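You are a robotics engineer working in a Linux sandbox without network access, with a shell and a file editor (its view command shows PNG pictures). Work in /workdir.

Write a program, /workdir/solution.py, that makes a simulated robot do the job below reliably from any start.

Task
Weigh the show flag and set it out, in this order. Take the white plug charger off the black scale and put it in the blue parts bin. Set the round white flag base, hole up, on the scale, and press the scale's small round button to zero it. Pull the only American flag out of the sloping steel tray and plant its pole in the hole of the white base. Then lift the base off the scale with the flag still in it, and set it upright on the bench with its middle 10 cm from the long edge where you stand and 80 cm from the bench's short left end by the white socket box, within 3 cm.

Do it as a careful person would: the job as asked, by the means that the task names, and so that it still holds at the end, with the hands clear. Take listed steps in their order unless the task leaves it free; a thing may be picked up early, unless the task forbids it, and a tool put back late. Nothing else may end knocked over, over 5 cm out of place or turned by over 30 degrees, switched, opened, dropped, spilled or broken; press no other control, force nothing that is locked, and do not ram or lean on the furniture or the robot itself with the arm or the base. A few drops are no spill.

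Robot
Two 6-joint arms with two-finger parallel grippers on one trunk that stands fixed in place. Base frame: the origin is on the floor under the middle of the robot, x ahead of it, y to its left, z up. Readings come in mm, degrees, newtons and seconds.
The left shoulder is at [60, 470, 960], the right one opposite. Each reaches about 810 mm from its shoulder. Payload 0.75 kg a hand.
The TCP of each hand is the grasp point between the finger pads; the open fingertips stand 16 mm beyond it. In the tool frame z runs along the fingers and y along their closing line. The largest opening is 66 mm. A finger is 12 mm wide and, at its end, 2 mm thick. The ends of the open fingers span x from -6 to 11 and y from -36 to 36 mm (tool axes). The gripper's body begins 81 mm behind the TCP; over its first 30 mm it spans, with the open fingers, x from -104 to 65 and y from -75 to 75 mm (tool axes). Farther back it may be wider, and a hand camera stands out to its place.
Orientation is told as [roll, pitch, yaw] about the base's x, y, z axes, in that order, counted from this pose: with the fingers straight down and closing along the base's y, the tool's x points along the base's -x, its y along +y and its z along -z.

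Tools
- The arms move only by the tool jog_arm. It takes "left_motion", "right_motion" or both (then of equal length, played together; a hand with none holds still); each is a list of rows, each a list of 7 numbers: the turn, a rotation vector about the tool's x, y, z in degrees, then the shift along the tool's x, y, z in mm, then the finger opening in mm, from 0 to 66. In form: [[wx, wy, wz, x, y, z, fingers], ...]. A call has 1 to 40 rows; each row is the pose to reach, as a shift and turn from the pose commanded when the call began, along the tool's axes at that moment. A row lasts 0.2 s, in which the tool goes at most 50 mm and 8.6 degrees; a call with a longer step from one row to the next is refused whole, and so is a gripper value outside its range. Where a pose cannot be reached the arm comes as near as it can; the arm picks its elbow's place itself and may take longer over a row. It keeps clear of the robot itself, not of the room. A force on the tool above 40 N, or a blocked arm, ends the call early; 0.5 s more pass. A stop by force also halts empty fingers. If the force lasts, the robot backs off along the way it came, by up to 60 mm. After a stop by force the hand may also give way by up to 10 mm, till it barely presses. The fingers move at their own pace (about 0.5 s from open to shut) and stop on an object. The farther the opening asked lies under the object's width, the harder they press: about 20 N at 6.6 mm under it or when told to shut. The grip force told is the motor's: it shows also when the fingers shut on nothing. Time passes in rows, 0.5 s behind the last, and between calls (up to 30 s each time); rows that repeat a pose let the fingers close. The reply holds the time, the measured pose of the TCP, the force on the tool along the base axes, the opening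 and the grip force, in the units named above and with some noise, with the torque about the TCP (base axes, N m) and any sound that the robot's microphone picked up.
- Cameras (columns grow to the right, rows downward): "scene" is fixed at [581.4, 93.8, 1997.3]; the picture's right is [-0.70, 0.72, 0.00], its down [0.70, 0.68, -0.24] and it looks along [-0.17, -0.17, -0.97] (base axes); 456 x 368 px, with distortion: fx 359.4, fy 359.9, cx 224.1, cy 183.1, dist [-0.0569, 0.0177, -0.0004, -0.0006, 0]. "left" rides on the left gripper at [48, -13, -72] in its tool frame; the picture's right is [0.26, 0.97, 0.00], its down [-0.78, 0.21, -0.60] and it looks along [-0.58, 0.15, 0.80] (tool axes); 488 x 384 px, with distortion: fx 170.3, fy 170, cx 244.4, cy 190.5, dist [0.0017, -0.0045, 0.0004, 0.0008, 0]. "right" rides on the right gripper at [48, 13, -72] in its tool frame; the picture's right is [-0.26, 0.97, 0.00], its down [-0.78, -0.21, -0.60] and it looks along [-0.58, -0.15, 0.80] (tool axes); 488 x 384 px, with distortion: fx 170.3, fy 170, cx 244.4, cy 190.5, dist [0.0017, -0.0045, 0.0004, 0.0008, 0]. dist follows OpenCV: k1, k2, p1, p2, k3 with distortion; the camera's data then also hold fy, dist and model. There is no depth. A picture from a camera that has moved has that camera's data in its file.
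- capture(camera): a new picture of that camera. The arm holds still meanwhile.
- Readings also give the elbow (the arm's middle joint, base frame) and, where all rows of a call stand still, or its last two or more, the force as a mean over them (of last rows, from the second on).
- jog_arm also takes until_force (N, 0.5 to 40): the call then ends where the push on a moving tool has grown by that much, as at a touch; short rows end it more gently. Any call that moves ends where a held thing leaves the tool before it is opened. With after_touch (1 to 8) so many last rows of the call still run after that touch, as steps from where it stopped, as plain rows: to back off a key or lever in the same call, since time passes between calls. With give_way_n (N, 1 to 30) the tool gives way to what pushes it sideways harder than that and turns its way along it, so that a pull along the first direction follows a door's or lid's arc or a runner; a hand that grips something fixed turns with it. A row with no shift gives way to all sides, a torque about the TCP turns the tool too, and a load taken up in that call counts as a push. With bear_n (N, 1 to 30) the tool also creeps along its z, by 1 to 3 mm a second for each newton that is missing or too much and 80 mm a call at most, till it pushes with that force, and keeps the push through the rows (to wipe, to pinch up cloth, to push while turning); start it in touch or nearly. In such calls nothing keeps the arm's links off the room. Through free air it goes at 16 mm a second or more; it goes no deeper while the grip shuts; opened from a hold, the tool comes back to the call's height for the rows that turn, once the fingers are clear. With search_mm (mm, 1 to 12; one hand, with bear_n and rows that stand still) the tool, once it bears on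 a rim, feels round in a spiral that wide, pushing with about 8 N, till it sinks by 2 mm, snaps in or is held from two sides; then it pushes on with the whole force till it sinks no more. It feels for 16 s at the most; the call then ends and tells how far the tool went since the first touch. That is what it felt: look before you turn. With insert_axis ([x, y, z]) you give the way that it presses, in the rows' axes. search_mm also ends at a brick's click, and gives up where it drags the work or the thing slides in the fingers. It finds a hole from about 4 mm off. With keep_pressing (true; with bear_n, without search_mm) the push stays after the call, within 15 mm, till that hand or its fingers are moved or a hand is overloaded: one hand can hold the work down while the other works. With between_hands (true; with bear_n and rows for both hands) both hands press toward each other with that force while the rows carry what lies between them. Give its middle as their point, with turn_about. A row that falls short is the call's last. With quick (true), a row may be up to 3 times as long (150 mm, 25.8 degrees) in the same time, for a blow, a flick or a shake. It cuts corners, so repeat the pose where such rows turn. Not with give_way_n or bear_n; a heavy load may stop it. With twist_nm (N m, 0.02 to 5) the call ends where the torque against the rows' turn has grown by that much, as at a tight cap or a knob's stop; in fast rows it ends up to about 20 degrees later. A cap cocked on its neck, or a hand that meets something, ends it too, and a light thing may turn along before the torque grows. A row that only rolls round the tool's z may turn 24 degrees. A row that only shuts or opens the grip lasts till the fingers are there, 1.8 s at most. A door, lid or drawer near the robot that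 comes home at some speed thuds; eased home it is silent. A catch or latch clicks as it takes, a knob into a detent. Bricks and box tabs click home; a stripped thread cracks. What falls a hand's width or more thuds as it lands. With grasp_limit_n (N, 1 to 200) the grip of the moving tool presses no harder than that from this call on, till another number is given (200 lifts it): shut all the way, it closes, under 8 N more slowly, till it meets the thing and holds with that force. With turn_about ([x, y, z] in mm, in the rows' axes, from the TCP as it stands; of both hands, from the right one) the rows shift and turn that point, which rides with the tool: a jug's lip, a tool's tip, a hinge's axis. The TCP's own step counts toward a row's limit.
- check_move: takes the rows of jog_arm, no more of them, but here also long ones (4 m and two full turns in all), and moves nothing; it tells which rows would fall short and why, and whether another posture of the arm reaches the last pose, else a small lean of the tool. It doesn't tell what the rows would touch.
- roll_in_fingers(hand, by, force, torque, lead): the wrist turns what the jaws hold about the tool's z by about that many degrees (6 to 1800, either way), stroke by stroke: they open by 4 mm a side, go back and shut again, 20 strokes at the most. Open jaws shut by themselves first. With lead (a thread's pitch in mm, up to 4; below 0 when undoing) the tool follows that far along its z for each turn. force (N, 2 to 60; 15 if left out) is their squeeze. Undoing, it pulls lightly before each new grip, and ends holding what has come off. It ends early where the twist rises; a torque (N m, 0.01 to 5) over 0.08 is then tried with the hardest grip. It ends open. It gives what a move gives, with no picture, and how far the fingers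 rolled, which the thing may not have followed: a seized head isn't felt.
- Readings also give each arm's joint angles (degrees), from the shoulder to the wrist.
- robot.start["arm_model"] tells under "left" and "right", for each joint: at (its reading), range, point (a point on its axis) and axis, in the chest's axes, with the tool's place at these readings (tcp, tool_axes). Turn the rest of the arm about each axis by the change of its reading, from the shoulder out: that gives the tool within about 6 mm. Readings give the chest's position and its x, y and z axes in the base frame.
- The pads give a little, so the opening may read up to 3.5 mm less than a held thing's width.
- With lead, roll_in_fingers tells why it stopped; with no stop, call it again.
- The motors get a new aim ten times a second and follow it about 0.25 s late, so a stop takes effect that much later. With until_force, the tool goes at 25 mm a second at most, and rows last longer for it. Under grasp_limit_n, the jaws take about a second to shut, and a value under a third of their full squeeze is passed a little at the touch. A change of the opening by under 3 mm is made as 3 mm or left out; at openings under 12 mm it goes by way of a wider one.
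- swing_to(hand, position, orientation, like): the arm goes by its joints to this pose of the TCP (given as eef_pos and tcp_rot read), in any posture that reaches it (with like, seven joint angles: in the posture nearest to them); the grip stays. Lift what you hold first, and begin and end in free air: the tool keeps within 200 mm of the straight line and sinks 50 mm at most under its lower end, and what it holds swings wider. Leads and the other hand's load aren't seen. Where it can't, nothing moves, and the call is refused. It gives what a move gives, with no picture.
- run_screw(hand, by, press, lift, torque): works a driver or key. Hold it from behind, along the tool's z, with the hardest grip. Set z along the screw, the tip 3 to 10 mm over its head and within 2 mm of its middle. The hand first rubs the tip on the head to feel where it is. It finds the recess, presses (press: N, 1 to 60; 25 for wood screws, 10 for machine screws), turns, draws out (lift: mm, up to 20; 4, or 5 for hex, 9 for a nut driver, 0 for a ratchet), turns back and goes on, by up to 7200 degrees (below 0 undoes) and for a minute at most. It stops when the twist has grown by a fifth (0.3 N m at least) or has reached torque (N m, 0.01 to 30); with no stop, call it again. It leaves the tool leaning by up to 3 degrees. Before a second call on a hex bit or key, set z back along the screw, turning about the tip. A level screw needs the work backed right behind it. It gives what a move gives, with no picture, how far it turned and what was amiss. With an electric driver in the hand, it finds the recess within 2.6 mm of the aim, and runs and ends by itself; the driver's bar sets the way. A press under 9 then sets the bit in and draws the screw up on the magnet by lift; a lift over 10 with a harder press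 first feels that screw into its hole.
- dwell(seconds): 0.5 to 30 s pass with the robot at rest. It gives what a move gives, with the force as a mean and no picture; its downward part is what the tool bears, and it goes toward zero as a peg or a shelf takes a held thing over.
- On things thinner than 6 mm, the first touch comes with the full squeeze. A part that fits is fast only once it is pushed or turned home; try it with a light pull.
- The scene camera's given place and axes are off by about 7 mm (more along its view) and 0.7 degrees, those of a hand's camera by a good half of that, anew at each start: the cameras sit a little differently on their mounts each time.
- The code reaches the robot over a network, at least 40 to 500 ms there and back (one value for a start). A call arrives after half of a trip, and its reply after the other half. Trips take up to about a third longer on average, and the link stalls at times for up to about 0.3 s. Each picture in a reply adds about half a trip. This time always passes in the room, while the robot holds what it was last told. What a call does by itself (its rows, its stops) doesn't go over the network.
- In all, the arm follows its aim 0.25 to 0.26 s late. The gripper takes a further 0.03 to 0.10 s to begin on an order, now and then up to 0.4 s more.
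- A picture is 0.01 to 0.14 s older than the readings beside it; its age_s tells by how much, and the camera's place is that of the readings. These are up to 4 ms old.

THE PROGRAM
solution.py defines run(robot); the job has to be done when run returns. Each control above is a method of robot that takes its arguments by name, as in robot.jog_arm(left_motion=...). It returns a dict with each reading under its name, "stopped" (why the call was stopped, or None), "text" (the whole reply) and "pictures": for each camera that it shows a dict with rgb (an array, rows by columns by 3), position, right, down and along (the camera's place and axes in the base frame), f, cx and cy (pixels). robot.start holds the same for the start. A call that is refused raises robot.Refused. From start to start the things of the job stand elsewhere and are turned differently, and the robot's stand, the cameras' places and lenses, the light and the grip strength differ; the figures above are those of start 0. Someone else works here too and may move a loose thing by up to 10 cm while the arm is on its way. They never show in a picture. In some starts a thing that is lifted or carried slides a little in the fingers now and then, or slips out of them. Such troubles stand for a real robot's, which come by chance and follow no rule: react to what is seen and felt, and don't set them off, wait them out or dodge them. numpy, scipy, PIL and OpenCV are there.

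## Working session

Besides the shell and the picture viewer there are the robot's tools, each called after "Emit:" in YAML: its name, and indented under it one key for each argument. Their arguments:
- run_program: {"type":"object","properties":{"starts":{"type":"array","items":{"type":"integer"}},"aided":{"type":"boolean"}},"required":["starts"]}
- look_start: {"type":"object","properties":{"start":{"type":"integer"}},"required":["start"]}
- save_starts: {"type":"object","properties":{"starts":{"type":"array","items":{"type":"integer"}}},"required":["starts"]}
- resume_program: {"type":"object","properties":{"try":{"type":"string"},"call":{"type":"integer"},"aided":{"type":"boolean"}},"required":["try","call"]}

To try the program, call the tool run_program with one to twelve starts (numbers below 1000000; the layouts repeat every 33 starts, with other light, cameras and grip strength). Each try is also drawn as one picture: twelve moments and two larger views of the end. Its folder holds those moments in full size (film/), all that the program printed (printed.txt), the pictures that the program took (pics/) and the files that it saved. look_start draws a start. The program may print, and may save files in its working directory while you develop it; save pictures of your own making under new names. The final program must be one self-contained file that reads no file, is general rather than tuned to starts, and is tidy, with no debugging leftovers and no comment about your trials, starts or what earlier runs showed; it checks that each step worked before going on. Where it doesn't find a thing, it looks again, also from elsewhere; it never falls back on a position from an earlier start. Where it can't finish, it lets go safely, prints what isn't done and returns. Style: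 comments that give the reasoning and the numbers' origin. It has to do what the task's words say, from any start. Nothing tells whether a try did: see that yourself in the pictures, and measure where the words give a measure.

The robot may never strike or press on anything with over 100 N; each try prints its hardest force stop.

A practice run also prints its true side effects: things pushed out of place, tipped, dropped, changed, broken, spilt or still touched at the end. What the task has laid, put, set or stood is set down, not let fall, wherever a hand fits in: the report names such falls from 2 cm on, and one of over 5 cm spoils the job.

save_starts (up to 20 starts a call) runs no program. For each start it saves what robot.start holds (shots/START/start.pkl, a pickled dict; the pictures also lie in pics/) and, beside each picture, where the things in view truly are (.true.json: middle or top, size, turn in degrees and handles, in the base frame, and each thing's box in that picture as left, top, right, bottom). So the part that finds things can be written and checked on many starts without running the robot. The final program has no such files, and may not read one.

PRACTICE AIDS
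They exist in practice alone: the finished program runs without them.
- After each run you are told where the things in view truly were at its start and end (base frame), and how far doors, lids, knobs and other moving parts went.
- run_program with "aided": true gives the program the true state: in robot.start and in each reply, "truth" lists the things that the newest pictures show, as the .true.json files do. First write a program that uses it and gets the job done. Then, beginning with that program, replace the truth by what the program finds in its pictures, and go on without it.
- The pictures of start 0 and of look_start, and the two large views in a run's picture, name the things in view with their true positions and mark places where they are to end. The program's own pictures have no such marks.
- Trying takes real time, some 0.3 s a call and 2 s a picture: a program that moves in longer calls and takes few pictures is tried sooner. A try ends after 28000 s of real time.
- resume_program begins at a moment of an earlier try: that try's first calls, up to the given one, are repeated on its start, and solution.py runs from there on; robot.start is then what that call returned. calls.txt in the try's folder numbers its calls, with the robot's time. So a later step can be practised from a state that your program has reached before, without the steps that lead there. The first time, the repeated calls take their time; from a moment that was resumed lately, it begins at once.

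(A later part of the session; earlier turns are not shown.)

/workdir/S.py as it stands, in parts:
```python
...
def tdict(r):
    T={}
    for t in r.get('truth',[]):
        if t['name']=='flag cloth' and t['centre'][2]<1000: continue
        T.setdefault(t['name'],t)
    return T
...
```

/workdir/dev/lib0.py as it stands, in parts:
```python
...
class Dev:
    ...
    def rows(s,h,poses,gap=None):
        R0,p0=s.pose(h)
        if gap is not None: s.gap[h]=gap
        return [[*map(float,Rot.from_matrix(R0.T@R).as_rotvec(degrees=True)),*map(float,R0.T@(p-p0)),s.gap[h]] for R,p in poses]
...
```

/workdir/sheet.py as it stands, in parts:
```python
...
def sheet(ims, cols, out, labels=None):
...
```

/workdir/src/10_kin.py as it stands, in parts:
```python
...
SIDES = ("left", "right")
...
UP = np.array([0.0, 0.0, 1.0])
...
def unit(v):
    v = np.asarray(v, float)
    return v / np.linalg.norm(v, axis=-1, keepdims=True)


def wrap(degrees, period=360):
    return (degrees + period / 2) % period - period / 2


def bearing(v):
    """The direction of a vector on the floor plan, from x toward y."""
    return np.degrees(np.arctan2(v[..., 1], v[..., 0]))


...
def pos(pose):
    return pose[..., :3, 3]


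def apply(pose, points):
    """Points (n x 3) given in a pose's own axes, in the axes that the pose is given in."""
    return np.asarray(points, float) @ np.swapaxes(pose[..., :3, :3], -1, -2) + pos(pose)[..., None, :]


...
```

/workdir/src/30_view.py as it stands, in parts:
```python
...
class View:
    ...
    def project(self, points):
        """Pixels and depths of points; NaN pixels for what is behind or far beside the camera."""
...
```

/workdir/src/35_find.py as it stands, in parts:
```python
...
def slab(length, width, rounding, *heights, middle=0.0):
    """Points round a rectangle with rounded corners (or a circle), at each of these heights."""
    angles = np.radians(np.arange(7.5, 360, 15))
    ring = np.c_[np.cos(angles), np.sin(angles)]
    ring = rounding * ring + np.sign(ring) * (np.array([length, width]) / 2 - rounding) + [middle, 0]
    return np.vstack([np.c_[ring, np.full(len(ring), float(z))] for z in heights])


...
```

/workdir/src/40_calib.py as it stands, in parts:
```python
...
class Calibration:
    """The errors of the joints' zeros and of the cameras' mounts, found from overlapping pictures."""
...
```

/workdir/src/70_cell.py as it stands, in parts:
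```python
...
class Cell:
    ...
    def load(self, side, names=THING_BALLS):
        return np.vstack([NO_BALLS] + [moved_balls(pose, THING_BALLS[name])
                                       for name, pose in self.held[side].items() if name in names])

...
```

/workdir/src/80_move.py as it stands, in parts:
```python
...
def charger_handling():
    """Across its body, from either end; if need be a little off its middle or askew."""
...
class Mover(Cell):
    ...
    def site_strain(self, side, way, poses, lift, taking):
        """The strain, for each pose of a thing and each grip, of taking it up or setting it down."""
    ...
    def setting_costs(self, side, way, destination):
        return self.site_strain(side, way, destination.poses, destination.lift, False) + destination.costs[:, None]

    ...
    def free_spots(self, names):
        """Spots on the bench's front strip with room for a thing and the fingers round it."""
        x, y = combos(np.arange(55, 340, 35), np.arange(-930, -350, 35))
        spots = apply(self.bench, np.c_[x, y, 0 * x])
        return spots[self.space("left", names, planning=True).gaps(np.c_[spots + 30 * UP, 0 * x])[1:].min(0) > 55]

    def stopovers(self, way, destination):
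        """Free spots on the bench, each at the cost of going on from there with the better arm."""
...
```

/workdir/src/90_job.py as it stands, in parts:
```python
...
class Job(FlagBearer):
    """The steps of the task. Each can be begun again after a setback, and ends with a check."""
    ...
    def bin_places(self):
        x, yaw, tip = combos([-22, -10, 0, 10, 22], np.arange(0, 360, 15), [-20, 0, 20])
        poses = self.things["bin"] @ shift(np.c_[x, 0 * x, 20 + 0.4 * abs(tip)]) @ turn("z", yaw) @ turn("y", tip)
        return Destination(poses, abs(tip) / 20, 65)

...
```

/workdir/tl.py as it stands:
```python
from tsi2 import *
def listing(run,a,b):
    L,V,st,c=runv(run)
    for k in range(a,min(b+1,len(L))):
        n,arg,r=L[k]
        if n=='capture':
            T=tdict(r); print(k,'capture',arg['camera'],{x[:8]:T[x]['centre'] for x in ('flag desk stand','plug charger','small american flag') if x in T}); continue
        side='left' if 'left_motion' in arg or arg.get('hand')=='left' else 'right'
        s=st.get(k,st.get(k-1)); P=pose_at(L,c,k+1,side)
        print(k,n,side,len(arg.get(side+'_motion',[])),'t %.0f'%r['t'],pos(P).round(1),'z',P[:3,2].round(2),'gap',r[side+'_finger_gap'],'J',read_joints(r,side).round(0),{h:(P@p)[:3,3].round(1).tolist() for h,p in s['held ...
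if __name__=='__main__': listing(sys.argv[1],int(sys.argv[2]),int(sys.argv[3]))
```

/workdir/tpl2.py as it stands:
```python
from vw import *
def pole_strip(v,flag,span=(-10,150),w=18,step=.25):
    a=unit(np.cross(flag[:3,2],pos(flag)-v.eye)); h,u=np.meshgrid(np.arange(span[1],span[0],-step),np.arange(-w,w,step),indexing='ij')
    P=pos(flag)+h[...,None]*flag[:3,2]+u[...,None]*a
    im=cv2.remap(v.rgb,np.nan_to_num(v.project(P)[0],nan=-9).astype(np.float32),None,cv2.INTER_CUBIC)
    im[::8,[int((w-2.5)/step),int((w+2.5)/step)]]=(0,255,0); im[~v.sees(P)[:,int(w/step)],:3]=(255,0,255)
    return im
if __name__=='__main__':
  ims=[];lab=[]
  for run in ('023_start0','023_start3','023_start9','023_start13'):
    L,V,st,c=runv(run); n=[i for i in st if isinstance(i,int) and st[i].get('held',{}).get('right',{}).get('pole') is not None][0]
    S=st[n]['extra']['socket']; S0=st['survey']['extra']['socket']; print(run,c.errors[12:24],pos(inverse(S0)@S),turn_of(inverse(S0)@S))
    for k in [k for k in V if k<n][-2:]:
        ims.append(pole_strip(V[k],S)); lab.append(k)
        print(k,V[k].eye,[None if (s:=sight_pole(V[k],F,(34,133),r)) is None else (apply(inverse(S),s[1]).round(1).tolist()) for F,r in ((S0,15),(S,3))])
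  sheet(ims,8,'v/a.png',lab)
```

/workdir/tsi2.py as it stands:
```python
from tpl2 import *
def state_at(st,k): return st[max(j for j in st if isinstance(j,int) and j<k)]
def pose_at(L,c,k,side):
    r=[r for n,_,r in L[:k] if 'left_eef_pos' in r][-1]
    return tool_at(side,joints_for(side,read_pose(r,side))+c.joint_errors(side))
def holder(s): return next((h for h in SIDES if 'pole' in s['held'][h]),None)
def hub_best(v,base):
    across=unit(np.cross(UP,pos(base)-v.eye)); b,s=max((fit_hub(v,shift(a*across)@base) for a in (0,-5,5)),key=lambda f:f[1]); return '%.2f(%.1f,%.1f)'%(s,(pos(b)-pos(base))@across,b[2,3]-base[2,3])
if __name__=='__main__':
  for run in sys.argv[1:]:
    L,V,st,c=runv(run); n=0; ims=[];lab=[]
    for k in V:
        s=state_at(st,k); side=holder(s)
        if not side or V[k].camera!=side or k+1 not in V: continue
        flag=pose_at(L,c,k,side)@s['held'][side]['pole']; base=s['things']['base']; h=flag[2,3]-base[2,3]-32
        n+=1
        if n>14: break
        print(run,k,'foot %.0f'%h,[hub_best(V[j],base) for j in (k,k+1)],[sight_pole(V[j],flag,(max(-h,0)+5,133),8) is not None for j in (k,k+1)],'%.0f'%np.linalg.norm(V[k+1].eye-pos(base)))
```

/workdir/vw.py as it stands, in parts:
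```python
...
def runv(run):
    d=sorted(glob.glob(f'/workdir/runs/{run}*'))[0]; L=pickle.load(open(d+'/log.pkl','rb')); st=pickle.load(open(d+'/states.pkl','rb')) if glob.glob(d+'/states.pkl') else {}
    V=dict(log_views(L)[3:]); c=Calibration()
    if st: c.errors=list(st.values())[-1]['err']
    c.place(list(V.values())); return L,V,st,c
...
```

View /workdir/v/a.png

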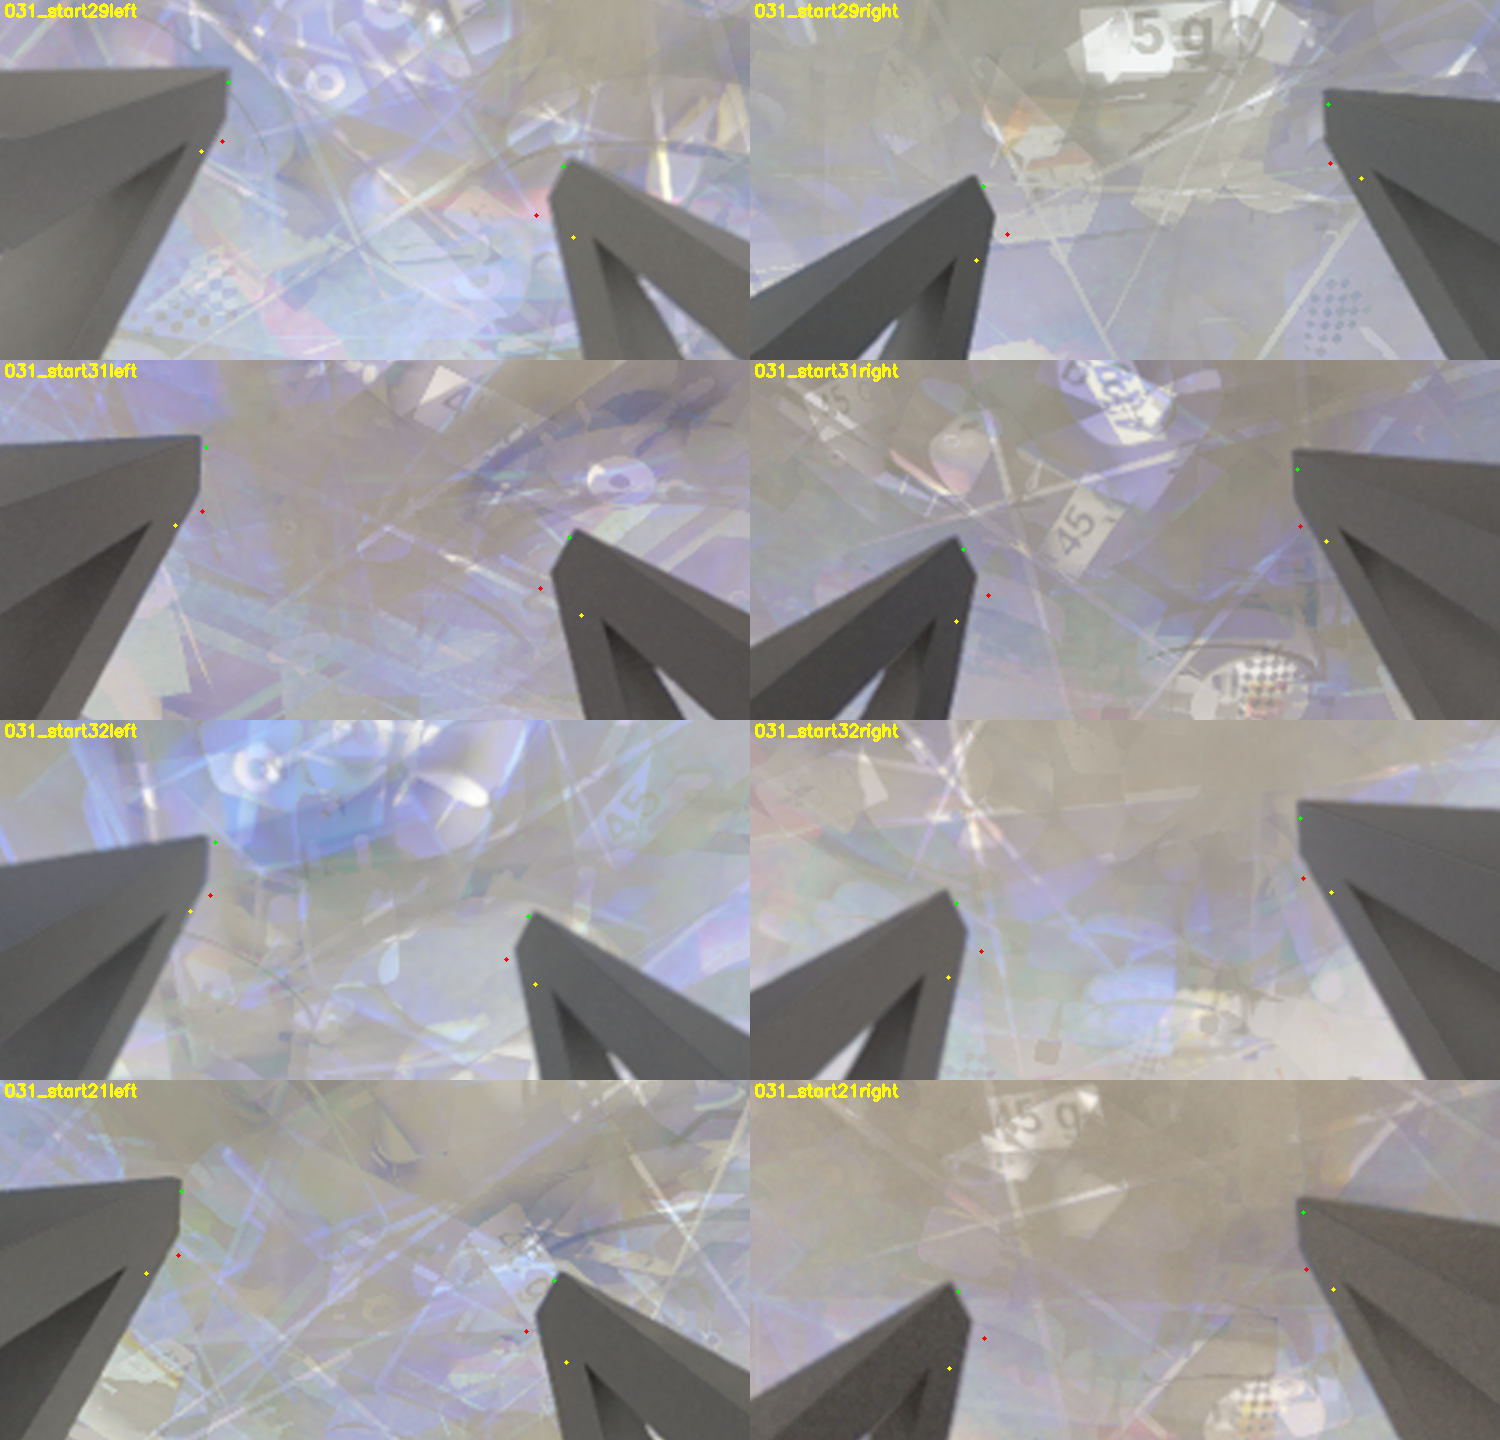

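```bash
cd /workdir && export OMP_NUM_THREADS=1 && cat > tgr.py <<'E'
from tsi2 import *
import os
# every closing on the base: hand's place relative to noted and true base, gap
for d in sorted(glob.glob('/workdir/runs/0*_start*')):
    run=os.path.basename(d)
    if run<sys.argv[1] or not os.path.exists(d+'/states.pkl'): continue
    L=pickle.load(open(d+'/log.pkl','rb')); st=pickle.load(open(d+'/states.pkl','rb')); c=Calibration(); c.errors=list(st.values())[-1]['err']
    T=None
    for k,(n,a,r) in enumerate(L):
        t=tdict(r)
        if 'flag desk stand' in t and n=='capture': T=np.array(t['flag desk stand']['centre'])
        if n!='jog_arm' or k-1 not in st: continue
        side='left' if 'left_motion' in a else 'right'; rows=a[side+'_motion']; s=st[k-1]
        if len(rows)==1 and rows[0][6] in (0,11) and 'base' in s['things'] and not s['held'][side]:
            P=pose_at(L,c,k,side); b=pos(s['things']['base'])
            if np.linalg.norm(pos(P)-b-[0,0,28])>15 or L[k-1][2].get(side+'_finger_gap',66)<50: continue
            f=unit(P[:3,2]*[1,1,0]); sd=np.cross(UP,f); P2=pose_at(L,c,k+1,side)
            nxt=[x[2][side+'_finger_gap'] for x in L[k+1:k+4] if side+'_finger_gap' in x[2]]
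            print(run,k,side[0],'tilt %.0f'%np.degrees(np.arccos(-P[2,2])),'noted fwd %.1f side %.1f h %.1f'%((pos(P)-b)@f,(pos(P)-b)@sd,P[2,3]-b[2]),'| true fwd %.1f side %.1f'%((pos(P)-T)@f,(pos(P)-T)@sd),'| moved %.1f %.1f'%((pos(P2)-pos(P))@f,P2[2,3]-P[2,3]),'gap',r[side+'_finger_gap'],nxt[:2],'F',r[side+'_gripper_force'])
E
python tgr.py 026
```

```text
026_start10 96 r tilt 52 noted fwd -6.8 side -0.6 h 27.7 | true fwd -0.4 side 3.3 | moved -0.1 0.9 gap 18.7 [18.7, 18.7] F 33.3
026_start10 113 l tilt 30 noted fwd -4.9 side -0.3 h 32.3 | true fwd 0.9 side 2.7 | moved 1.9 0.4 gap 17.6 [17.6, 17.6] F 32.9
026_start10 221 l tilt 58 noted fwd -8.2 side -0.3 h 27.0 | true fwd 1.4 side 2.5 | moved 1.3 1.7 gap 17.8 [17.8, 17.8] F 32.8
026_start11 153 r tilt 15 noted fwd -3.0 side 0.3 h 31.1 | true fwd -9.7 side 9.1 | moved 1.1 0.1 gap 16.9 [0.0, 0.0] F 32.8
026_start11 171 r tilt 15 noted fwd -0.8 side -0.8 h 33.0 | true fwd -9.1 side 6.4 | moved 2.4 0.2 gap 16.7 [16.7, 16.7] F 33.2
026_start11 269 r tilt 58 noted fwd -6.9 side 0.8 h 28.0 | true fwd -13.6 side -4.5 | moved 0.7 0.5 gap 18.0 [18.0, 16.7] F 32.7
026_start13 101 r tilt 15 noted fwd -2.3 side 0.1 h 33.2 | true fwd -5.8 side 5.8 | moved 0.7 -1.2 gap 16.4 [16.4, 16.4] F 28.8
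026_start13 244 r tilt 58 noted fwd -6.5 side 1.3 h 28.4 | true fwd -18.0 side 0.6 | moved 0.0 -1.9 gap 17.5 [17.5, 17.5] F 28.8
026_start16 97 r tilt 42 noted fwd -6.6 side 0.6 h 30.6 | true fwd -3.1 side 0.2 | moved 1.8 0.8 gap 17.8 [17.8, 0.0] F 30.1
026_start16 116 l tilt 30 noted fwd -4.4 side -1.2 h 30.8 | true fwd -4.2 side 2.4 | moved 1.4 0.6 gap 22.9 [22.9, 22.9] F 29.7
026_start16 231 l tilt 58 noted fwd -7.3 side 0.8 h 27.1 | true fwd 5.2 side -2.1 | moved 1.4 0.6 gap 17.4 [17.4, 17.4] F 29.9
026_start18 123 r tilt 52 noted fwd -7.1 side 0.5 h 28.4 | true fwd -8.0 side 1.1 | moved 1.0 0.1 gap 18.3 [18.3, 18.3] F 22.2
026_start18 204 r tilt 58 noted fwd -7.3 side 1.0 h 28.5 | true fwd -5.5 side -1.3 | moved 1.8 -0.1 gap 18.9 [18.9, 18.9] F 21.6
026_start3 100 r tilt 51 noted fwd -7.4 side -0.5 h 25.3 | true fwd -5.5 side 7.8 | moved 1.0 4.6 gap 18.5 [18.5, 18.2] F 23.6
026_start3 117 l tilt 15 noted fwd -2.4 side 0.2 h 31.3 | true fwd -8.2 side 2.0 | moved 1.8 0.3 gap 17.5 [17.5, 17.5] F 24.3
026_start3 237 l tilt 58 noted fwd -7.8 side 0.8 h 28.7 | true fwd 2.2 side 10.2 | moved 0.3 -1.2 gap 18.5 [18.5, 18.5] F 24.0
027_start1 91 r tilt 42 noted fwd -5.4 side 1.0 h 29.8 | true fwd -5.7 side -2.0 | moved 0.9 0.2 gap 18.0 [18.0, 15.6] F 32.9
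027_start1 180 r tilt 58 noted fwd -7.3 side 0.7 h 27.9 | true fwd -7.5 side -2.8 | moved 0.7 0.4 gap 18.3 [18.3, 18.3] F 33.1
027_start17 89 r tilt 52 noted fwd -6.6 side 0.4 h 28.9 | true fwd -2.6 side -2.0 | moved 0.5 0.4 gap 18.1 [18.1, 18.1] F 32.6
027_start17 208 l tilt 58 noted fwd -6.5 side -0.9 h 27.0 | true fwd -1.8 side -1.4 | moved 0.9 1.4 gap 17.6 [17.4, 0.0] F 32.9
027_start2 91 r tilt 52 noted fwd -6.5 side -1.1 h 29.6 | true fwd -7.6 side -3.3 | moved 1.4 0.9 gap 17.2 [17.2, 17.2] F 26.8
027_start2 179 l tilt 58 noted fwd -7.2 side -0.8 h 27.7 | true fwd -4.7 side 0.1 | moved 1.1 -0.1 gap 25.1 [25.1, 25.1] F 27.2
027_start20 91 l tilt 52 noted fwd -6.0 side 0.2 h 27.4 | true fwd -8.3 side 7.2 | moved 0.3 -0.3 gap 18.3 [18.3, 18.3] F 31.0
027_start20 296 l tilt 58 noted fwd -5.8 side 1.1 h 27.2 | true fwd -5.2 side 9.6 | moved -0.2 0.4 gap 18.0 [18.0, 17.4] F 30.4
027_start23 112 r tilt 30 noted fwd -3.2 side 0.4 h 31.3 | true fwd -5.6 side -3.2 | moved -0.4 -0.3 gap 17.7 [17.7, 17.7] F 31.9
027_start23 212 r tilt 58 noted fwd -6.3 side 0.3 h 28.8 | true fwd -8.6 side -2.9 | moved 0.0 0.9 gap 17.9 [17.9, 17.9] F 32.0
027_start26 93 l tilt 30 noted fwd -3.8 side -1.2 h 30.6 | true fwd -4.7 side -1.8 | moved 0.9 0.5 gap 17.2 [17.2, 17.2] F 32.7
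027_start26 448 l tilt 58 noted fwd -6.7 side 0.9 h 28.1 | true fwd -8.1 side -0.4 | moved 0.5 0.6 gap 17.2 [17.2, 17.2] F 33.6
027_start27 92 r tilt 52 noted fwd -6.0 side 0.9 h 30.3 | true fwd -2.7 side 1.1 | moved 1.3 -0.1 gap 18.0 [17.6, 17.6] F 21.3
027_start27 260 l tilt 58 noted fwd -7.5 side 0.9 h 27.2 | true fwd -4.4 side -0.6 | moved 1.4 0.5 gap 17.6 [17.6, 17.6] F 21.2
027_start28 105 r tilt 15 noted fwd -2.2 side 1.7 h 32.3 | true fwd -2.5 side 0.3 | moved 0.5 -0.6 gap 23.0 [23.0, 23.0] F 32.8
027_start28 200 r tilt 58 noted fwd -7.4 side -1.5 h 28.6 | true fwd -12.4 side -0.8 | moved 1.0 -0.7 gap 18.0 [18.0, 18.0] F 33.0
028_start17 21 r tilt 53 noted fwd -6.0 side -7.3 h 26.9 | true fwd -8.8 side -3.1 | moved 1.2 -0.0 gap 18.7 [18.6, 18.6] F 32.8
029_start12 104 r tilt 42 noted fwd -6.0 side 0.2 h 29.6 | true fwd -2.1 side 4.2 | moved 2.1 1.6 gap 17.9 [17.9, 17.9] F 23.5
029_start12 183 r tilt 58 noted fwd -6.9 side 1.1 h 28.5 | true fwd -2.4 side 4.6 | moved 0.4 0.3 gap 17.9 [17.9, 17.9] F 23.0
029_start14 93 r tilt 30 noted fwd -3.5 side -0.2 h 31.6 | true fwd -4.5 side -7.0 | moved 2.0 0.9 gap 17.7 [17.7, 17.7] F 24.9
029_start14 172 r tilt 58 noted fwd -7.3 side -0.1 h 27.2 | true fwd 1.6 side -3.9 | moved 0.8 -0.1 gap 18.3 [18.3, 18.3] F 24.9
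029_start15 105 r tilt 42 noted fwd -4.4 side 0.2 h 29.6 | true fwd -3.0 side 3.7 | moved -0.7 -0.7 gap 26.1 [25.9, 16.7] F 29.0
029_start15 195 r tilt 58 noted fwd -6.8 side -0.6 h 29.3 | true fwd 1.9 side -0.3 | moved 0.7 -0.2 gap 18.9 [18.7, 18.7] F 28.8
029_start4 96 r tilt 42 noted fwd -5.5 side -0.3 h 29.7 | true fwd -7.2 side 4.4 | moved 1.1 0.2 gap 18.1 [18.1, 18.1] F 33.2
029_start4 180 r tilt 58 noted fwd -7.7 side -0.6 h 27.2 | true fwd -7.5 side 4.8 | moved 0.5 0.3 gap 18.1 [18.1, 18.1] F 32.9
029_start5 98 l tilt 42 noted fwd -6.0 side -0.0 h 29.1 | true fwd -7.5 side 2.6 | moved 1.1 1.3 gap 17.3 [17.0, 17.0] F 32.9
029_start5 220 l tilt 58 noted fwd -6.4 side 0.2 h 28.1 | true fwd -8.0 side 3.4 | moved 0.8 0.4 gap 17.3 [17.3, 17.3] F 32.7
029_start6 103 r tilt 42 noted fwd -6.0 side 1.0 h 29.4 | true fwd -3.2 side -3.7 | moved 1.2 -0.2 gap 18.3 [18.3, 16.9] F 33.0
029_start6 179 r tilt 58 noted fwd -7.5 side 0.1 h 28.1 | true fwd -7.2 side -4.3 | moved 1.4 0.1 gap 18.1 [18.1, 18.1] F 33.1
029_start7 88 l tilt 42 noted fwd -6.1 side 1.0 h 28.7 | true fwd -4.9 side 4.0 | moved 0.6 -0.2 gap 18.2 [18.2, 18.2] F 32.8
029_start7 168 r tilt 58 noted fwd -6.9 side 0.2 h 29.1 | true fwd -3.4 side -1.9 | moved 0.9 0.0 gap 17.8 [17.8, 17.8] F 32.6
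029_start8 113 l tilt 42 noted fwd -4.5 side -0.4 h 28.7 | true fwd -4.0 side 1.3 | moved 0.6 0.0 gap 17.7 [17.7, 14.3] F 32.6
029_start8 209 l tilt 58 noted fwd -7.2 side 0.4 h 28.1 | true fwd -5.6 side 3.0 | moved 0.9 0.2 gap 17.7 [17.7, 3.4] F 32.5
030_start19 92 l tilt 42 noted fwd -5.4 side 0.4 h 29.3 | true fwd -7.8 side 0.4 | moved 1.4 0.5 gap 17.5 [17.5, 17.5] F 32.4
030_start19 214 l tilt 58 noted fwd -7.9 side -0.2 h 27.8 | true fwd -11.3 side -0.1 | moved 1.3 -0.1 gap 17.8 [17.8, 17.8] F 24.1
030_start22 98 l tilt 52 noted fwd -5.8 side -1.3 h 31.4 | true fwd -8.8 side -0.3 | moved 0.6 0.8 gap 16.8 [16.4, 16.4] F 33.2
030_start22 214 l tilt 58 noted fwd -7.4 side 1.0 h 27.5 | true fwd -7.9 side 3.2 | moved 0.7 -0.1 gap 17.8 [17.8, 17.8] F 22.6
030_start24 94 r tilt 42 noted fwd -5.9 side 1.4 h 29.7 | true fwd -8.3 side 6.5 | moved 0.1 0.0 gap 26.3 [20.2, 20.2] F 33.2
030_start24 305 r tilt 58 noted fwd -6.6 side 0.5 h 27.2 | true fwd -6.3 side 6.9 | moved 0.2 0.1 gap 25.0 [25.0, 25.0] F 32.9
030_start8 99 l tilt 42 noted fwd -6.2 side -0.6 h 28.7 | true fwd -5.6 side 1.0 | moved 0.6 0.4 gap 18.0 [18.0, 18.0] F 32.7
030_start8 197 l tilt 58 noted fwd -6.7 side -0.0 h 28.3 | true fwd -0.9 side -1.0 | moved -0.3 -0.0 gap 18.0 [18.0, 16.7] F 23.5
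031_start17 89 r tilt 52 noted fwd -6.5 side 1.4 h 29.8 | true fwd -5.6 side -0.4 | moved 0.8 0.3 gap 18.1 [17.8, 17.8] F 23.2
031_start17 184 l tilt 58 noted fwd -7.3 side -0.9 h 27.6 | true fwd -2.9 side -2.6 | moved 1.0 0.2 gap 17.7 [17.7, 17.7] F 32.9
031_start21 91 r tilt 42 noted fwd -5.4 side 0.2 h 28.8 | true fwd -3.1 side -0.5 | moved 0.9 0.7 gap 18.6 [18.6, 18.6] F 23.1
031_start21 178 r tilt 58 noted fwd -7.1 side -0.2 h 27.3 | true fwd -1.8 side -3.3 | moved 1.0 -0.1 gap 18.9 [18.9, 18.9] F 23.1
031_start25 134 r tilt 42 noted fwd -6.4 side 0.0 h 29.9 | true fwd -4.0 side -3.4 | moved 1.2 0.9 gap 17.6 [17.6, 16.6] F 24.5
031_start25 213 r tilt 58 noted fwd -6.8 side 0.3 h 28.0 | true fwd -5.9 side -5.0 | moved 1.5 0.1 gap 18.4 [18.0, 18.0] F 24.8
031_start29 150 r tilt 30 noted fwd -4.6 side 0.5 h 31.2 | true fwd -7.2 side 2.9 | moved 2.9 0.7 gap 11.2 [11.2, 36.4] F 0.0
031_start29 172 r tilt 30 noted fwd -4.5 side -0.4 h 31.3 | true fwd -4.1 side 1.8 | moved 2.5 1.0 gap 9.0 [10.8, 36.0] F 0.0
031_start29 187 r tilt 30 noted fwd -4.4 side -1.5 h 30.8 | true fwd -3.4 side 0.4 | moved 1.2 0.0 gap 17.6 [17.6, 15.5] F 23.3
031_start31 97 r tilt 42 noted fwd -5.3 side -0.3 h 28.8 | true fwd -4.2 side -6.8 | moved 1.3 -0.4 gap 18.6 [18.2, 18.2] F 30.7
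031_start31 181 r tilt 58 noted fwd -6.2 side 0.9 h 29.8 | true fwd -7.8 side -2.7 | moved 0.9 1.8 gap 17.3 [17.3, 17.3] F 30.8
031_start32 101 l tilt 30 noted fwd -4.6 side 0.4 h 29.7 | true fwd -6.7 side 4.5 | moved 1.4 0.5 gap 23.4 [23.4, 23.4] F 32.9
031_start32 190 l tilt 58 noted fwd -7.2 side -1.3 h 27.7 | true fwd -10.6 side 5.2 | moved 0.5 -0.1 gap 17.3 [17.3, 17.3] F 33.1
```

```bash
cd /workdir && export OMP_NUM_THREADS=1 && cat > tgr2.py <<'E'
from tsi2 import *
ims=[];lab=[]
def draw(v,base,s=3):
    im=cv2.resize((255*(v.rgb/255)**.8).astype(np.uint8),None,fx=s,fy=s,interpolation=cv2.INTER_CUBIC)
    for pts,col in ((slab(71,71,35.5,6),(255,0,0)),(slab(19,19,9.5,32),(0,160,0)),(slab(26,26,13,7),(0,0,255))):
        for px in v.project(apply(base,pts))[0]:
            if np.isfinite(px).all(): cv2.circle(im,((px+.5)*s-.5).astype(int).tolist(),2,col,-1)
    return np.ascontiguousarray(im[50*s:230*s,150*s:340*s])
for arg in sys.argv[1:]:
    run,*ks=arg.split(':'); L,V,st,c=runv(run)
    if not ks: ks=[k for k in V if V[k].camera in SIDES and 'base' in state_at(st,k)['held'][V[k].camera]][:1]
    for k in map(int,ks):
        s=state_at(st,k+1); side=V[k].camera
        base=pose_at(L,c,k,side)@s['held'][side]['base'] if 'base' in s['held'][side] else state_at(st,k+3)['things']['base']
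        ims.append(draw(V[k],base)); lab.append('%s %d'%(run,k))
sheet(ims,3,'v/a.png',lab)
E
python tgr2.py 031_start29:145:168:183 031_start31 031_start32 031_start21 031_start25 029_start14 027_start23
```

```text
(no output)
```

View /workdir/v/a.png

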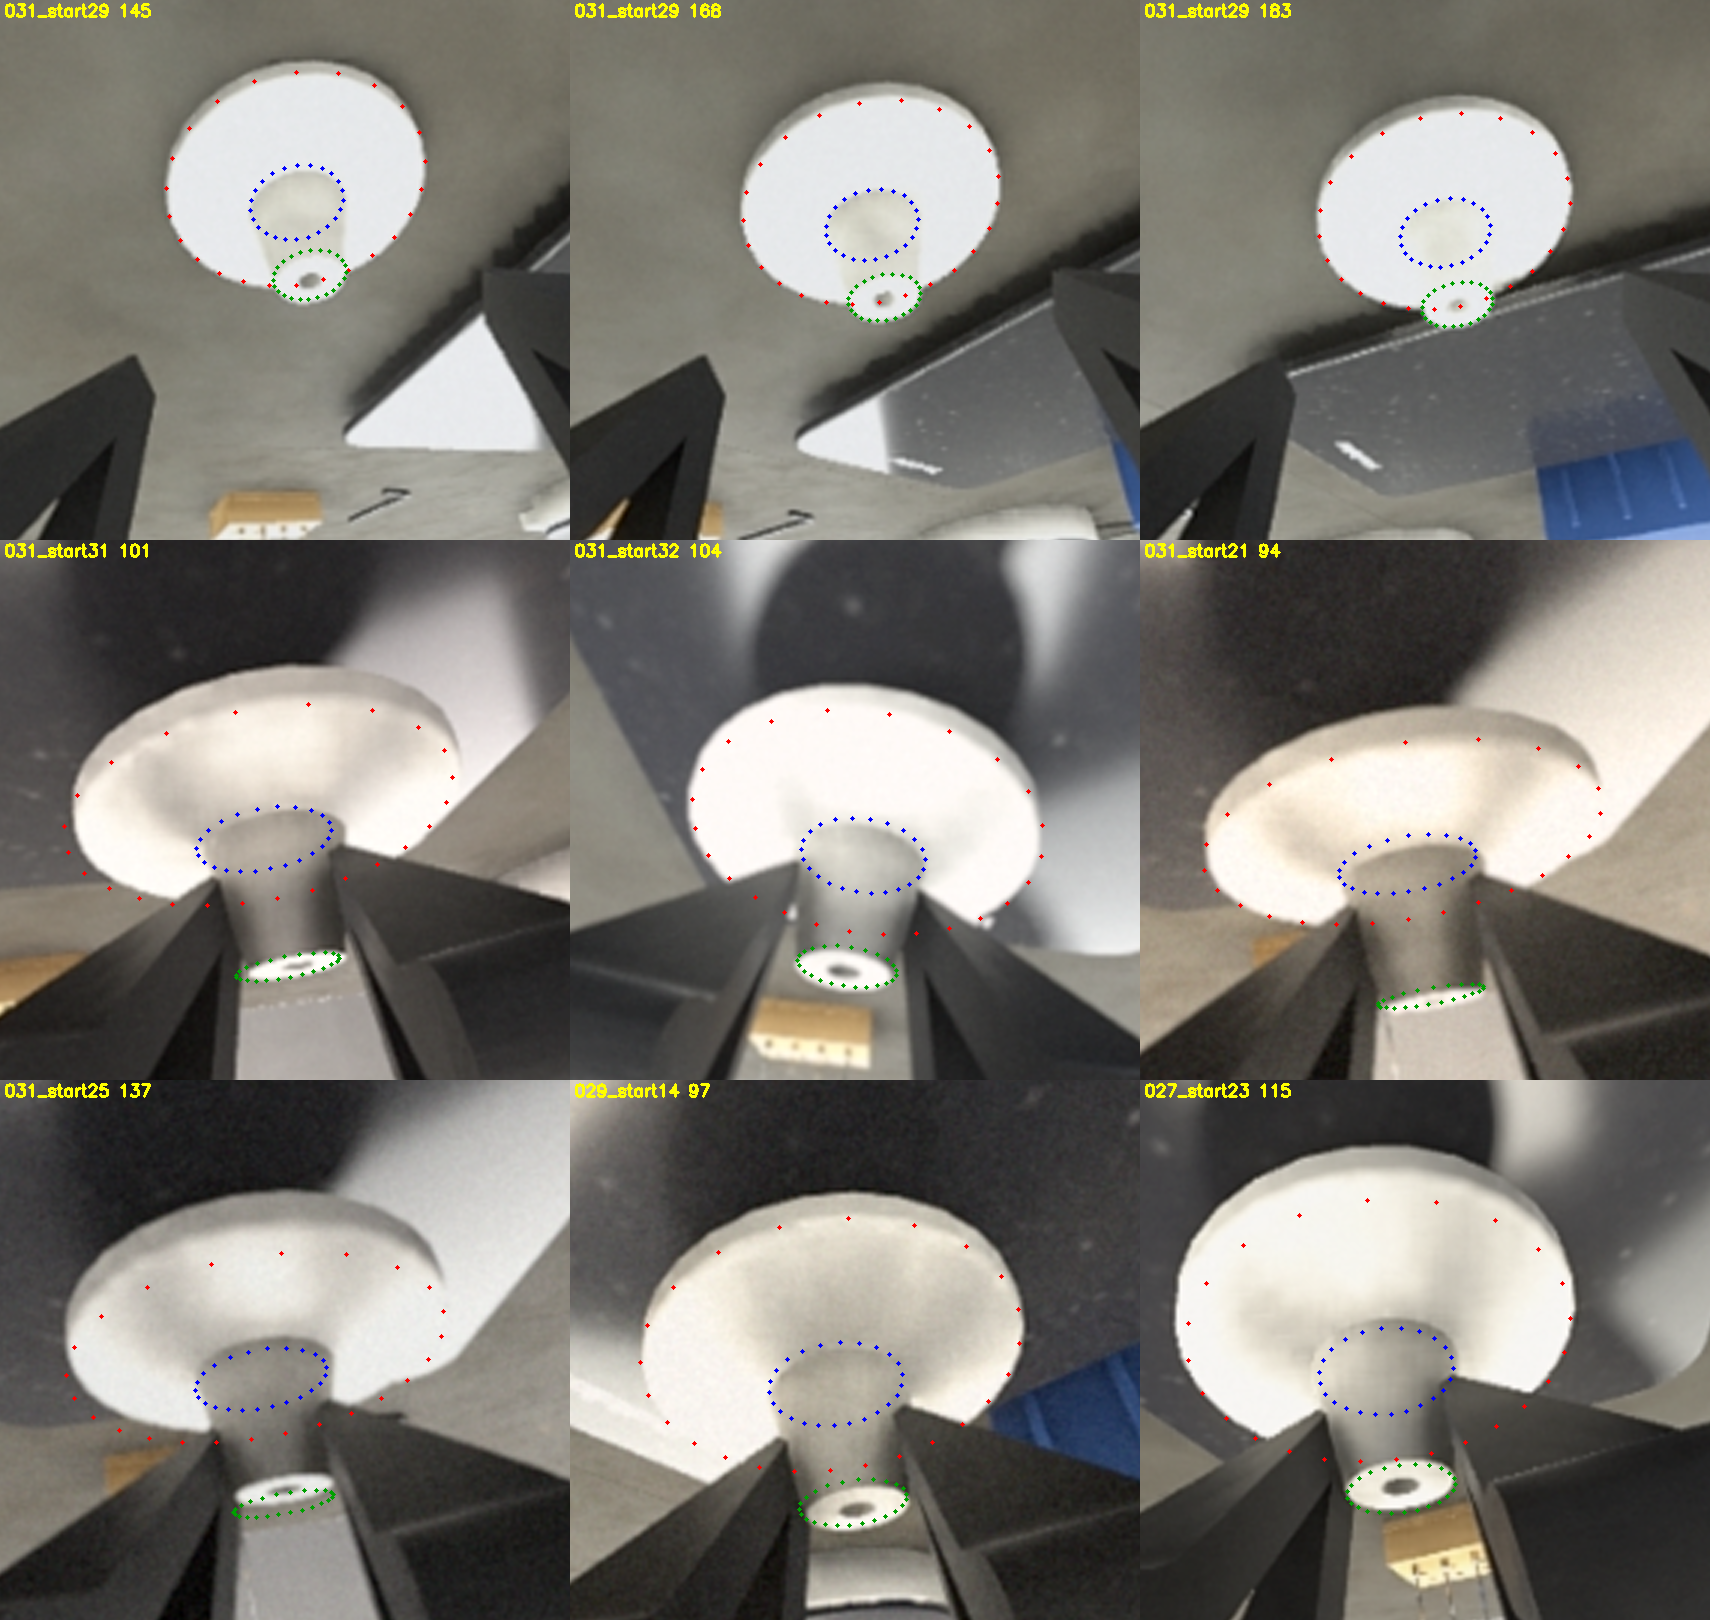

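```bash
cd /workdir && export OMP_NUM_THREADS=1 && cat > tgr3.py <<'E'
from tsi2 import *
import os
rows_=[]
for d in sorted(glob.glob('/workdir/runs/0*_start*')):
    run=os.path.basename(d)
    if run<sys.argv[1] or not os.path.exists(d+'/states.pkl'): continue
    L=pickle.load(open(d+'/log.pkl','rb')); st=pickle.load(open(d+'/states.pkl','rb')); c=Calibration(); c.errors=list(st.values())[-1]['err']
    for k,(n,a,r) in enumerate(L):
        if n!='jog_arm' or k-1 not in st: continue
        side='left' if 'left_motion' in a else 'right'; rows=a[side+'_motion']; s=st[k-1]
        if len(rows)==1 and rows[0][6] in (0,11) and 'base' in s['things'] and not s['held'][side]:
            P=pose_at(L,c,k,side); b=pos(s['things']['base'])
            if np.linalg.norm(pos(P)-b-[0,0,28])>15 or L[k-1][2].get(side+'_finger_gap',66)<50: continue
            y0=[tdict(x[2])['flag desk stand']['yaw'] for x in L[:k] if x[0]=='capture' and 'flag desk stand' in tdict(x[2])]
            js=[j for j in range(k,min(k+8,len(L))) if L[j][0]=='capture' and 'flag desk stand' in tdict(L[j][2]) and 'base' in state_at(st,j)['held'][side]]
            if not y0: continue
            after=wrap(tdict(L[js[0]][2])['flag desk stand']['yaw']-bearing(pose_at(L,c,js[0],side)[:3,1]),90) if js else np.nan
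            rows_.append((abs(wrap(y0[-1]-bearing(P[:3,1]),90)),after,r[side+'_finger_gap'],np.degrees(np.arccos(-P[2,2])),run))
for x in sorted(rows_): print('%.0f>%.0f gap %.1f tilt %.0f %s'%x,end=' | ')
E
python tgr3.py 020
```

```text
0>nan gap 17.3 tilt 58 031_start32 | 0>nan gap 18.0 tilt 58 030_start8 | 0>nan gap 18.6 tilt 58 024_start9 | 0>nan gap 16.4 tilt 15 023_start13 | 1>nan gap 17.5 tilt 58 026_start13 | 1>nan gap 18.9 tilt 58 031_start21 | 2>nan gap 18.0 tilt 58 026_start11 | 2>nan gap 18.1 tilt 58 029_start6 | 2>0 gap 18.0 tilt 42 027_start1 | 3>nan gap 17.4 tilt 58 026_start16 | 3>nan gap 18.9 tilt 58 026_start18 | 4>nan gap 16.9 tilt 15 026_start11 | 4>-4 gap 18.3 tilt 52 027_start20 | 5>4 gap 18.2 tilt 42 029_start7 | 5>1 gap 16.4 tilt 15 023_start13 | 5>nan gap 17.9 tilt 58 027_start23 | 5>nan gap 18.1 tilt 58 029_start4 | 6>nan gap 18.7 tilt 52 026_start10 | 6>-5 gap 17.6 tilt 30 026_start10 | 6>-5 gap 18.0 tilt 42 030_start8 | 8>nan gap 18.4 tilt 58 031_start25 | 8>-3 gap 17.2 tilt 30 027_start26 | 8>-4 gap 18.1 tilt 52 027_start17 | 8>-5 gap 18.1 tilt 52 031_start17 | 9>1 gap 16.4 tilt 15 026_start13 | 9>nan gap 18.9 tilt 58 029_start15 | 10>2 gap 16.7 tilt 15 026_start11 | 10>nan gap 18.3 tilt 58 027_start1 | 10>nan gap 17.8 tilt 58 030_start19 | 11>nan gap 17.7 tilt 58 029_start8 | 11>-8 gap 18.3 tilt 52 026_start18 | 11>7 gap 18.6 tilt 42 031_start31 | 11>-5 gap 17.4 tilt 30 024_start0 | 12>nan gap 18.5 tilt 51 026_start3 | 12>nan gap 18.5 tilt 52 023_start3 | 12>3 gap 17.6 tilt 42 031_start25 | 12>2 gap 17.4 tilt 30 023_start0 | 12>nan gap 19.1 tilt 52 024_start3 | 12>-7 gap 17.3 tilt 42 029_start5 | 12>nan gap 18.0 tilt 58 027_start20 | 14>6 gap 16.8 tilt 52 030_start22 | 15>nan gap 18.5 tilt 58 026_start3 | 16>2 gap 16.8 tilt 15 024_start13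 | 16>nan gap 17.6 tilt 58 027_start27 | 16>-6 gap 18.1 tilt 42 029_start4 | 16>nan gap 18.3 tilt 58 029_start14 | 17>nan gap 17.3 tilt 58 031_start31 | 18>nan gap 16.1 tilt 15 024_start13 | 18>nan gap 16.8 tilt 15 023_start13 | 18>5 gap 18.7 tilt 42 024_start9 | 19>-1 gap 17.2 tilt 14 024_start3 | 20>-0 gap 17.7 tilt 30 027_start23 | 21>nan gap 17.9 tilt 58 029_start12 | 21>nan gap 17.8 tilt 58 029_start7 | 21>nan gap 17.3 tilt 58 029_start5 | 22>4 gap 17.7 tilt 30 029_start14 | 22>nan gap 17.2 tilt 58 027_start26 | 24>nan gap 18.7 tilt 53 028_start17 | 25>0 gap 17.5 tilt 15 023_start3 | 25>nan gap 17.9 tilt 58 024_start0 | 25>nan gap 17.7 tilt 58 031_start17 | 25>-0 gap 17.5 tilt 15 026_start3 | 26>nan gap 18.0 tilt 58 027_start28 | 26>2 gap 18.3 tilt 42 029_start6 | 27>nan gap 17.8 tilt 42 026_start16 | 27>-4 gap 17.5 tilt 42 030_start19 | 27>nan gap 17.8 tilt 58 030_start22 | 29>-10 gap 17.6 tilt 30 031_start29 | 30>nan gap 9.0 tilt 30 031_start29 | 30>nan gap 17.8 tilt 58 026_start10 | 31>4 gap 17.2 tilt 52 027_start2 | 31>nan gap 17.6 tilt 58 027_start17 | 31>0 gap 17.7 tilt 42 029_start8 | 32>nan gap 11.2 tilt 30 031_start29 | 35>34 gap 23.4 tilt 30 031_start32 | 37>-35 gap 22.9 tilt 30 026_start16 | 37>5 gap 17.9 tilt 42 029_start12 | 37>-4 gap 18.6 tilt 42 031_start21 | 38>-5 gap 18.0 tilt 52 027_start27 | 39>nan gap 24.2 tilt 30 024_start0 | 39>nan gap 23.9 tilt 30 023_start0 | 41>nan gap 25.0 tilt 58 030_start24 | 41>-5 gap 26.1 tilt 42 029_start15 | 43>-42 gap 24.7 tilt 15 023_start9 | 43>nan gap 25.1 tilt 58 027_start2 | 44>44 gap 23.0 tilt 15 027_start28 | 44>42 gap 26.3 tilt 42 030_start24 | 
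```

```bash
cd /workdir && export OMP_NUM_THREADS=1 && python tl.py 031_start29 50 56 | cut -c1-200; cat > toff.py <<'E'
from tsi2 import *
class FakeRobot:
    class Refused(Exception): pass
    def __init__(s,r): s.start=r
def job_at(run,key):
    L,V,st,c=runv(run); s=st[key]
    k=key if isinstance(key,int) else [j for j in st if isinstance(j,int) and st[j] is s][0]
    r=[r for n,_,r in L[:k+1] if 'left_eef_pos' in r][-1]
    job=Job(FakeRobot(r)); job.link.calibration.errors=s['err']; job.bench=s['bench']; job.things=dict(s['things']); job.held={a:dict(b) for a,b in s['held'].items()}; vars(job).update(s['extra'])
    for sd,a in job.arms.items(): a.gap,a.command,a.command_known,a.lag_trim=s['arms'][sd]
    return job
if __name__=='__main__':
    job=job_at('031_start30',59)
    for n,p in job.things.items(): print(n,pos(p),bearing(p[:3,0]))
    print('bench',pos(job.bench))
    way=charger_handling(); dest=job.bin_places()
    guises=job.things['charger']@way.guises
    for side in SIDES:
        print(side,'take',(job.site_strain(side,way,guises,30,True)+way.penalties[:,None]).min(0).reshape(2,6,2).round(1).tolist())
        print(side,'set',job.setting_costs(side,way,dest).min(0).reshape(2,6,2).round(1).tolist())
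    print(len(job.free_spots(way.names)))
    so=job.stopovers(way,dest); print(len(so.poses), np.unique(pos(so.poses),axis=0))
    for side in SIDES: print(side,job.setting_costs(side,way,so).min(0,initial=np.inf).reshape(2,6,2).round(1).tolist())
E
python toff.py
```

```text
50 jog_arm left 13 t 144 [273.6 128.7 987.3] z [ 0.59 -0.44 -0.68] gap 65.9 J [-69. -10. 128.  52.  30.  72.] {}
51 capture left {'flag des': [507.0, -175.0, 806.0], 'plug cha': [530.0, 7.0, 820.0], 'small am': [589.0, -530.0, 1082.0]}
52 jog_arm left 40 t 154 [197.  459.4 943.9] z [-0.05  0.08 -1.  ] gap 65.9 J [-10. -37. 145.   2.  76. -17.] {}
53 jog_arm left 18 t 156 [153.6 454.6 942.9] z [-0.18 -0.09 -0.98] gap 65.9 J [  2. -42. 148.  -7.  84. -33.] {}
54 swing_to left 0 t 157 [153.8 455.1 943.1] z [-0.18 -0.09 -0.98] gap 65.9 J [  2. -42. 148.  -7.  84. -33.] {}
55 jog_arm left 1 t 158 [153.8 455.  943.4] z [-0.18 -0.09 -0.98] gap 65.9 J [  2. -42. 148.  -7.  84. -33.] {}
56 jog_arm right 1 t 158 [ 243.3 -507.2 1220.3] z [ 0.4  -0.11 -0.91] gap 65.9 J [-10. -39.  94.   0. 100.   0.] {}
scale [515.36 -49.01 790.  ] -0.08713268429266524
charger [504.7  -38.98 808.  ] 89.6834379338172
base [ 655.25 -198.39  790.  ] 0.0
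bin [479.41 153.35 790.  ] 165.76039024015316
pole [ 597.   -496.7   946.72] -151.62642265512355
cloth [ 597.   -496.7   946.72] -151.62642265512355
bench [391. 597. 790.]
left take [[[inf, inf], [inf, inf], [inf, inf], [inf, inf], [inf, inf], [inf, inf]], [[inf, inf], [inf, inf], [inf, inf], [inf, inf], [inf, inf], [5.8, inf]]]
left set [[[1.0, 1.0], [1.2, 1.0], [1.7, 1.2], [1.8, 1.7], [2.1, 1.8], [inf, 2.2]], [[1.0, 1.0], [1.2, 1.0], [1.7, 1.2], [1.8, 1.7], [2.1, 1.8], [inf, 2.2]]]
right take [[[inf, inf], [2.9, 3.2], [inf, 1.4], [inf, 1.2], [inf, 1.0], [1.3, 1.5]], [[inf, inf], [inf, inf], [inf, inf], [inf, inf], [inf, inf], [inf, inf]]]
right set [[[inf, inf], [inf, inf], [inf, inf], [inf, inf], [inf, inf], [inf, inf]], [[inf, inf], [inf, inf], [inf, inf], [inf, inf], [inf, inf], [inf, inf]]]
48
4 [[621. 122. 790.]]
left [[[inf, inf], [inf, inf], [inf, 7.7], [inf, 8.4], [inf, inf], [inf, inf]], [[inf, inf], [inf, inf], [inf, 7.7], [inf, 8.4], [inf, inf], [inf, inf]]]
right [[[inf, inf], [inf, inf], [inf, inf], [inf, inf], [inf, inf], [inf, inf]], [[inf, inf], [inf, inf], [inf, inf], [inf, inf], [inf, inf], [inf, inf]]]
```

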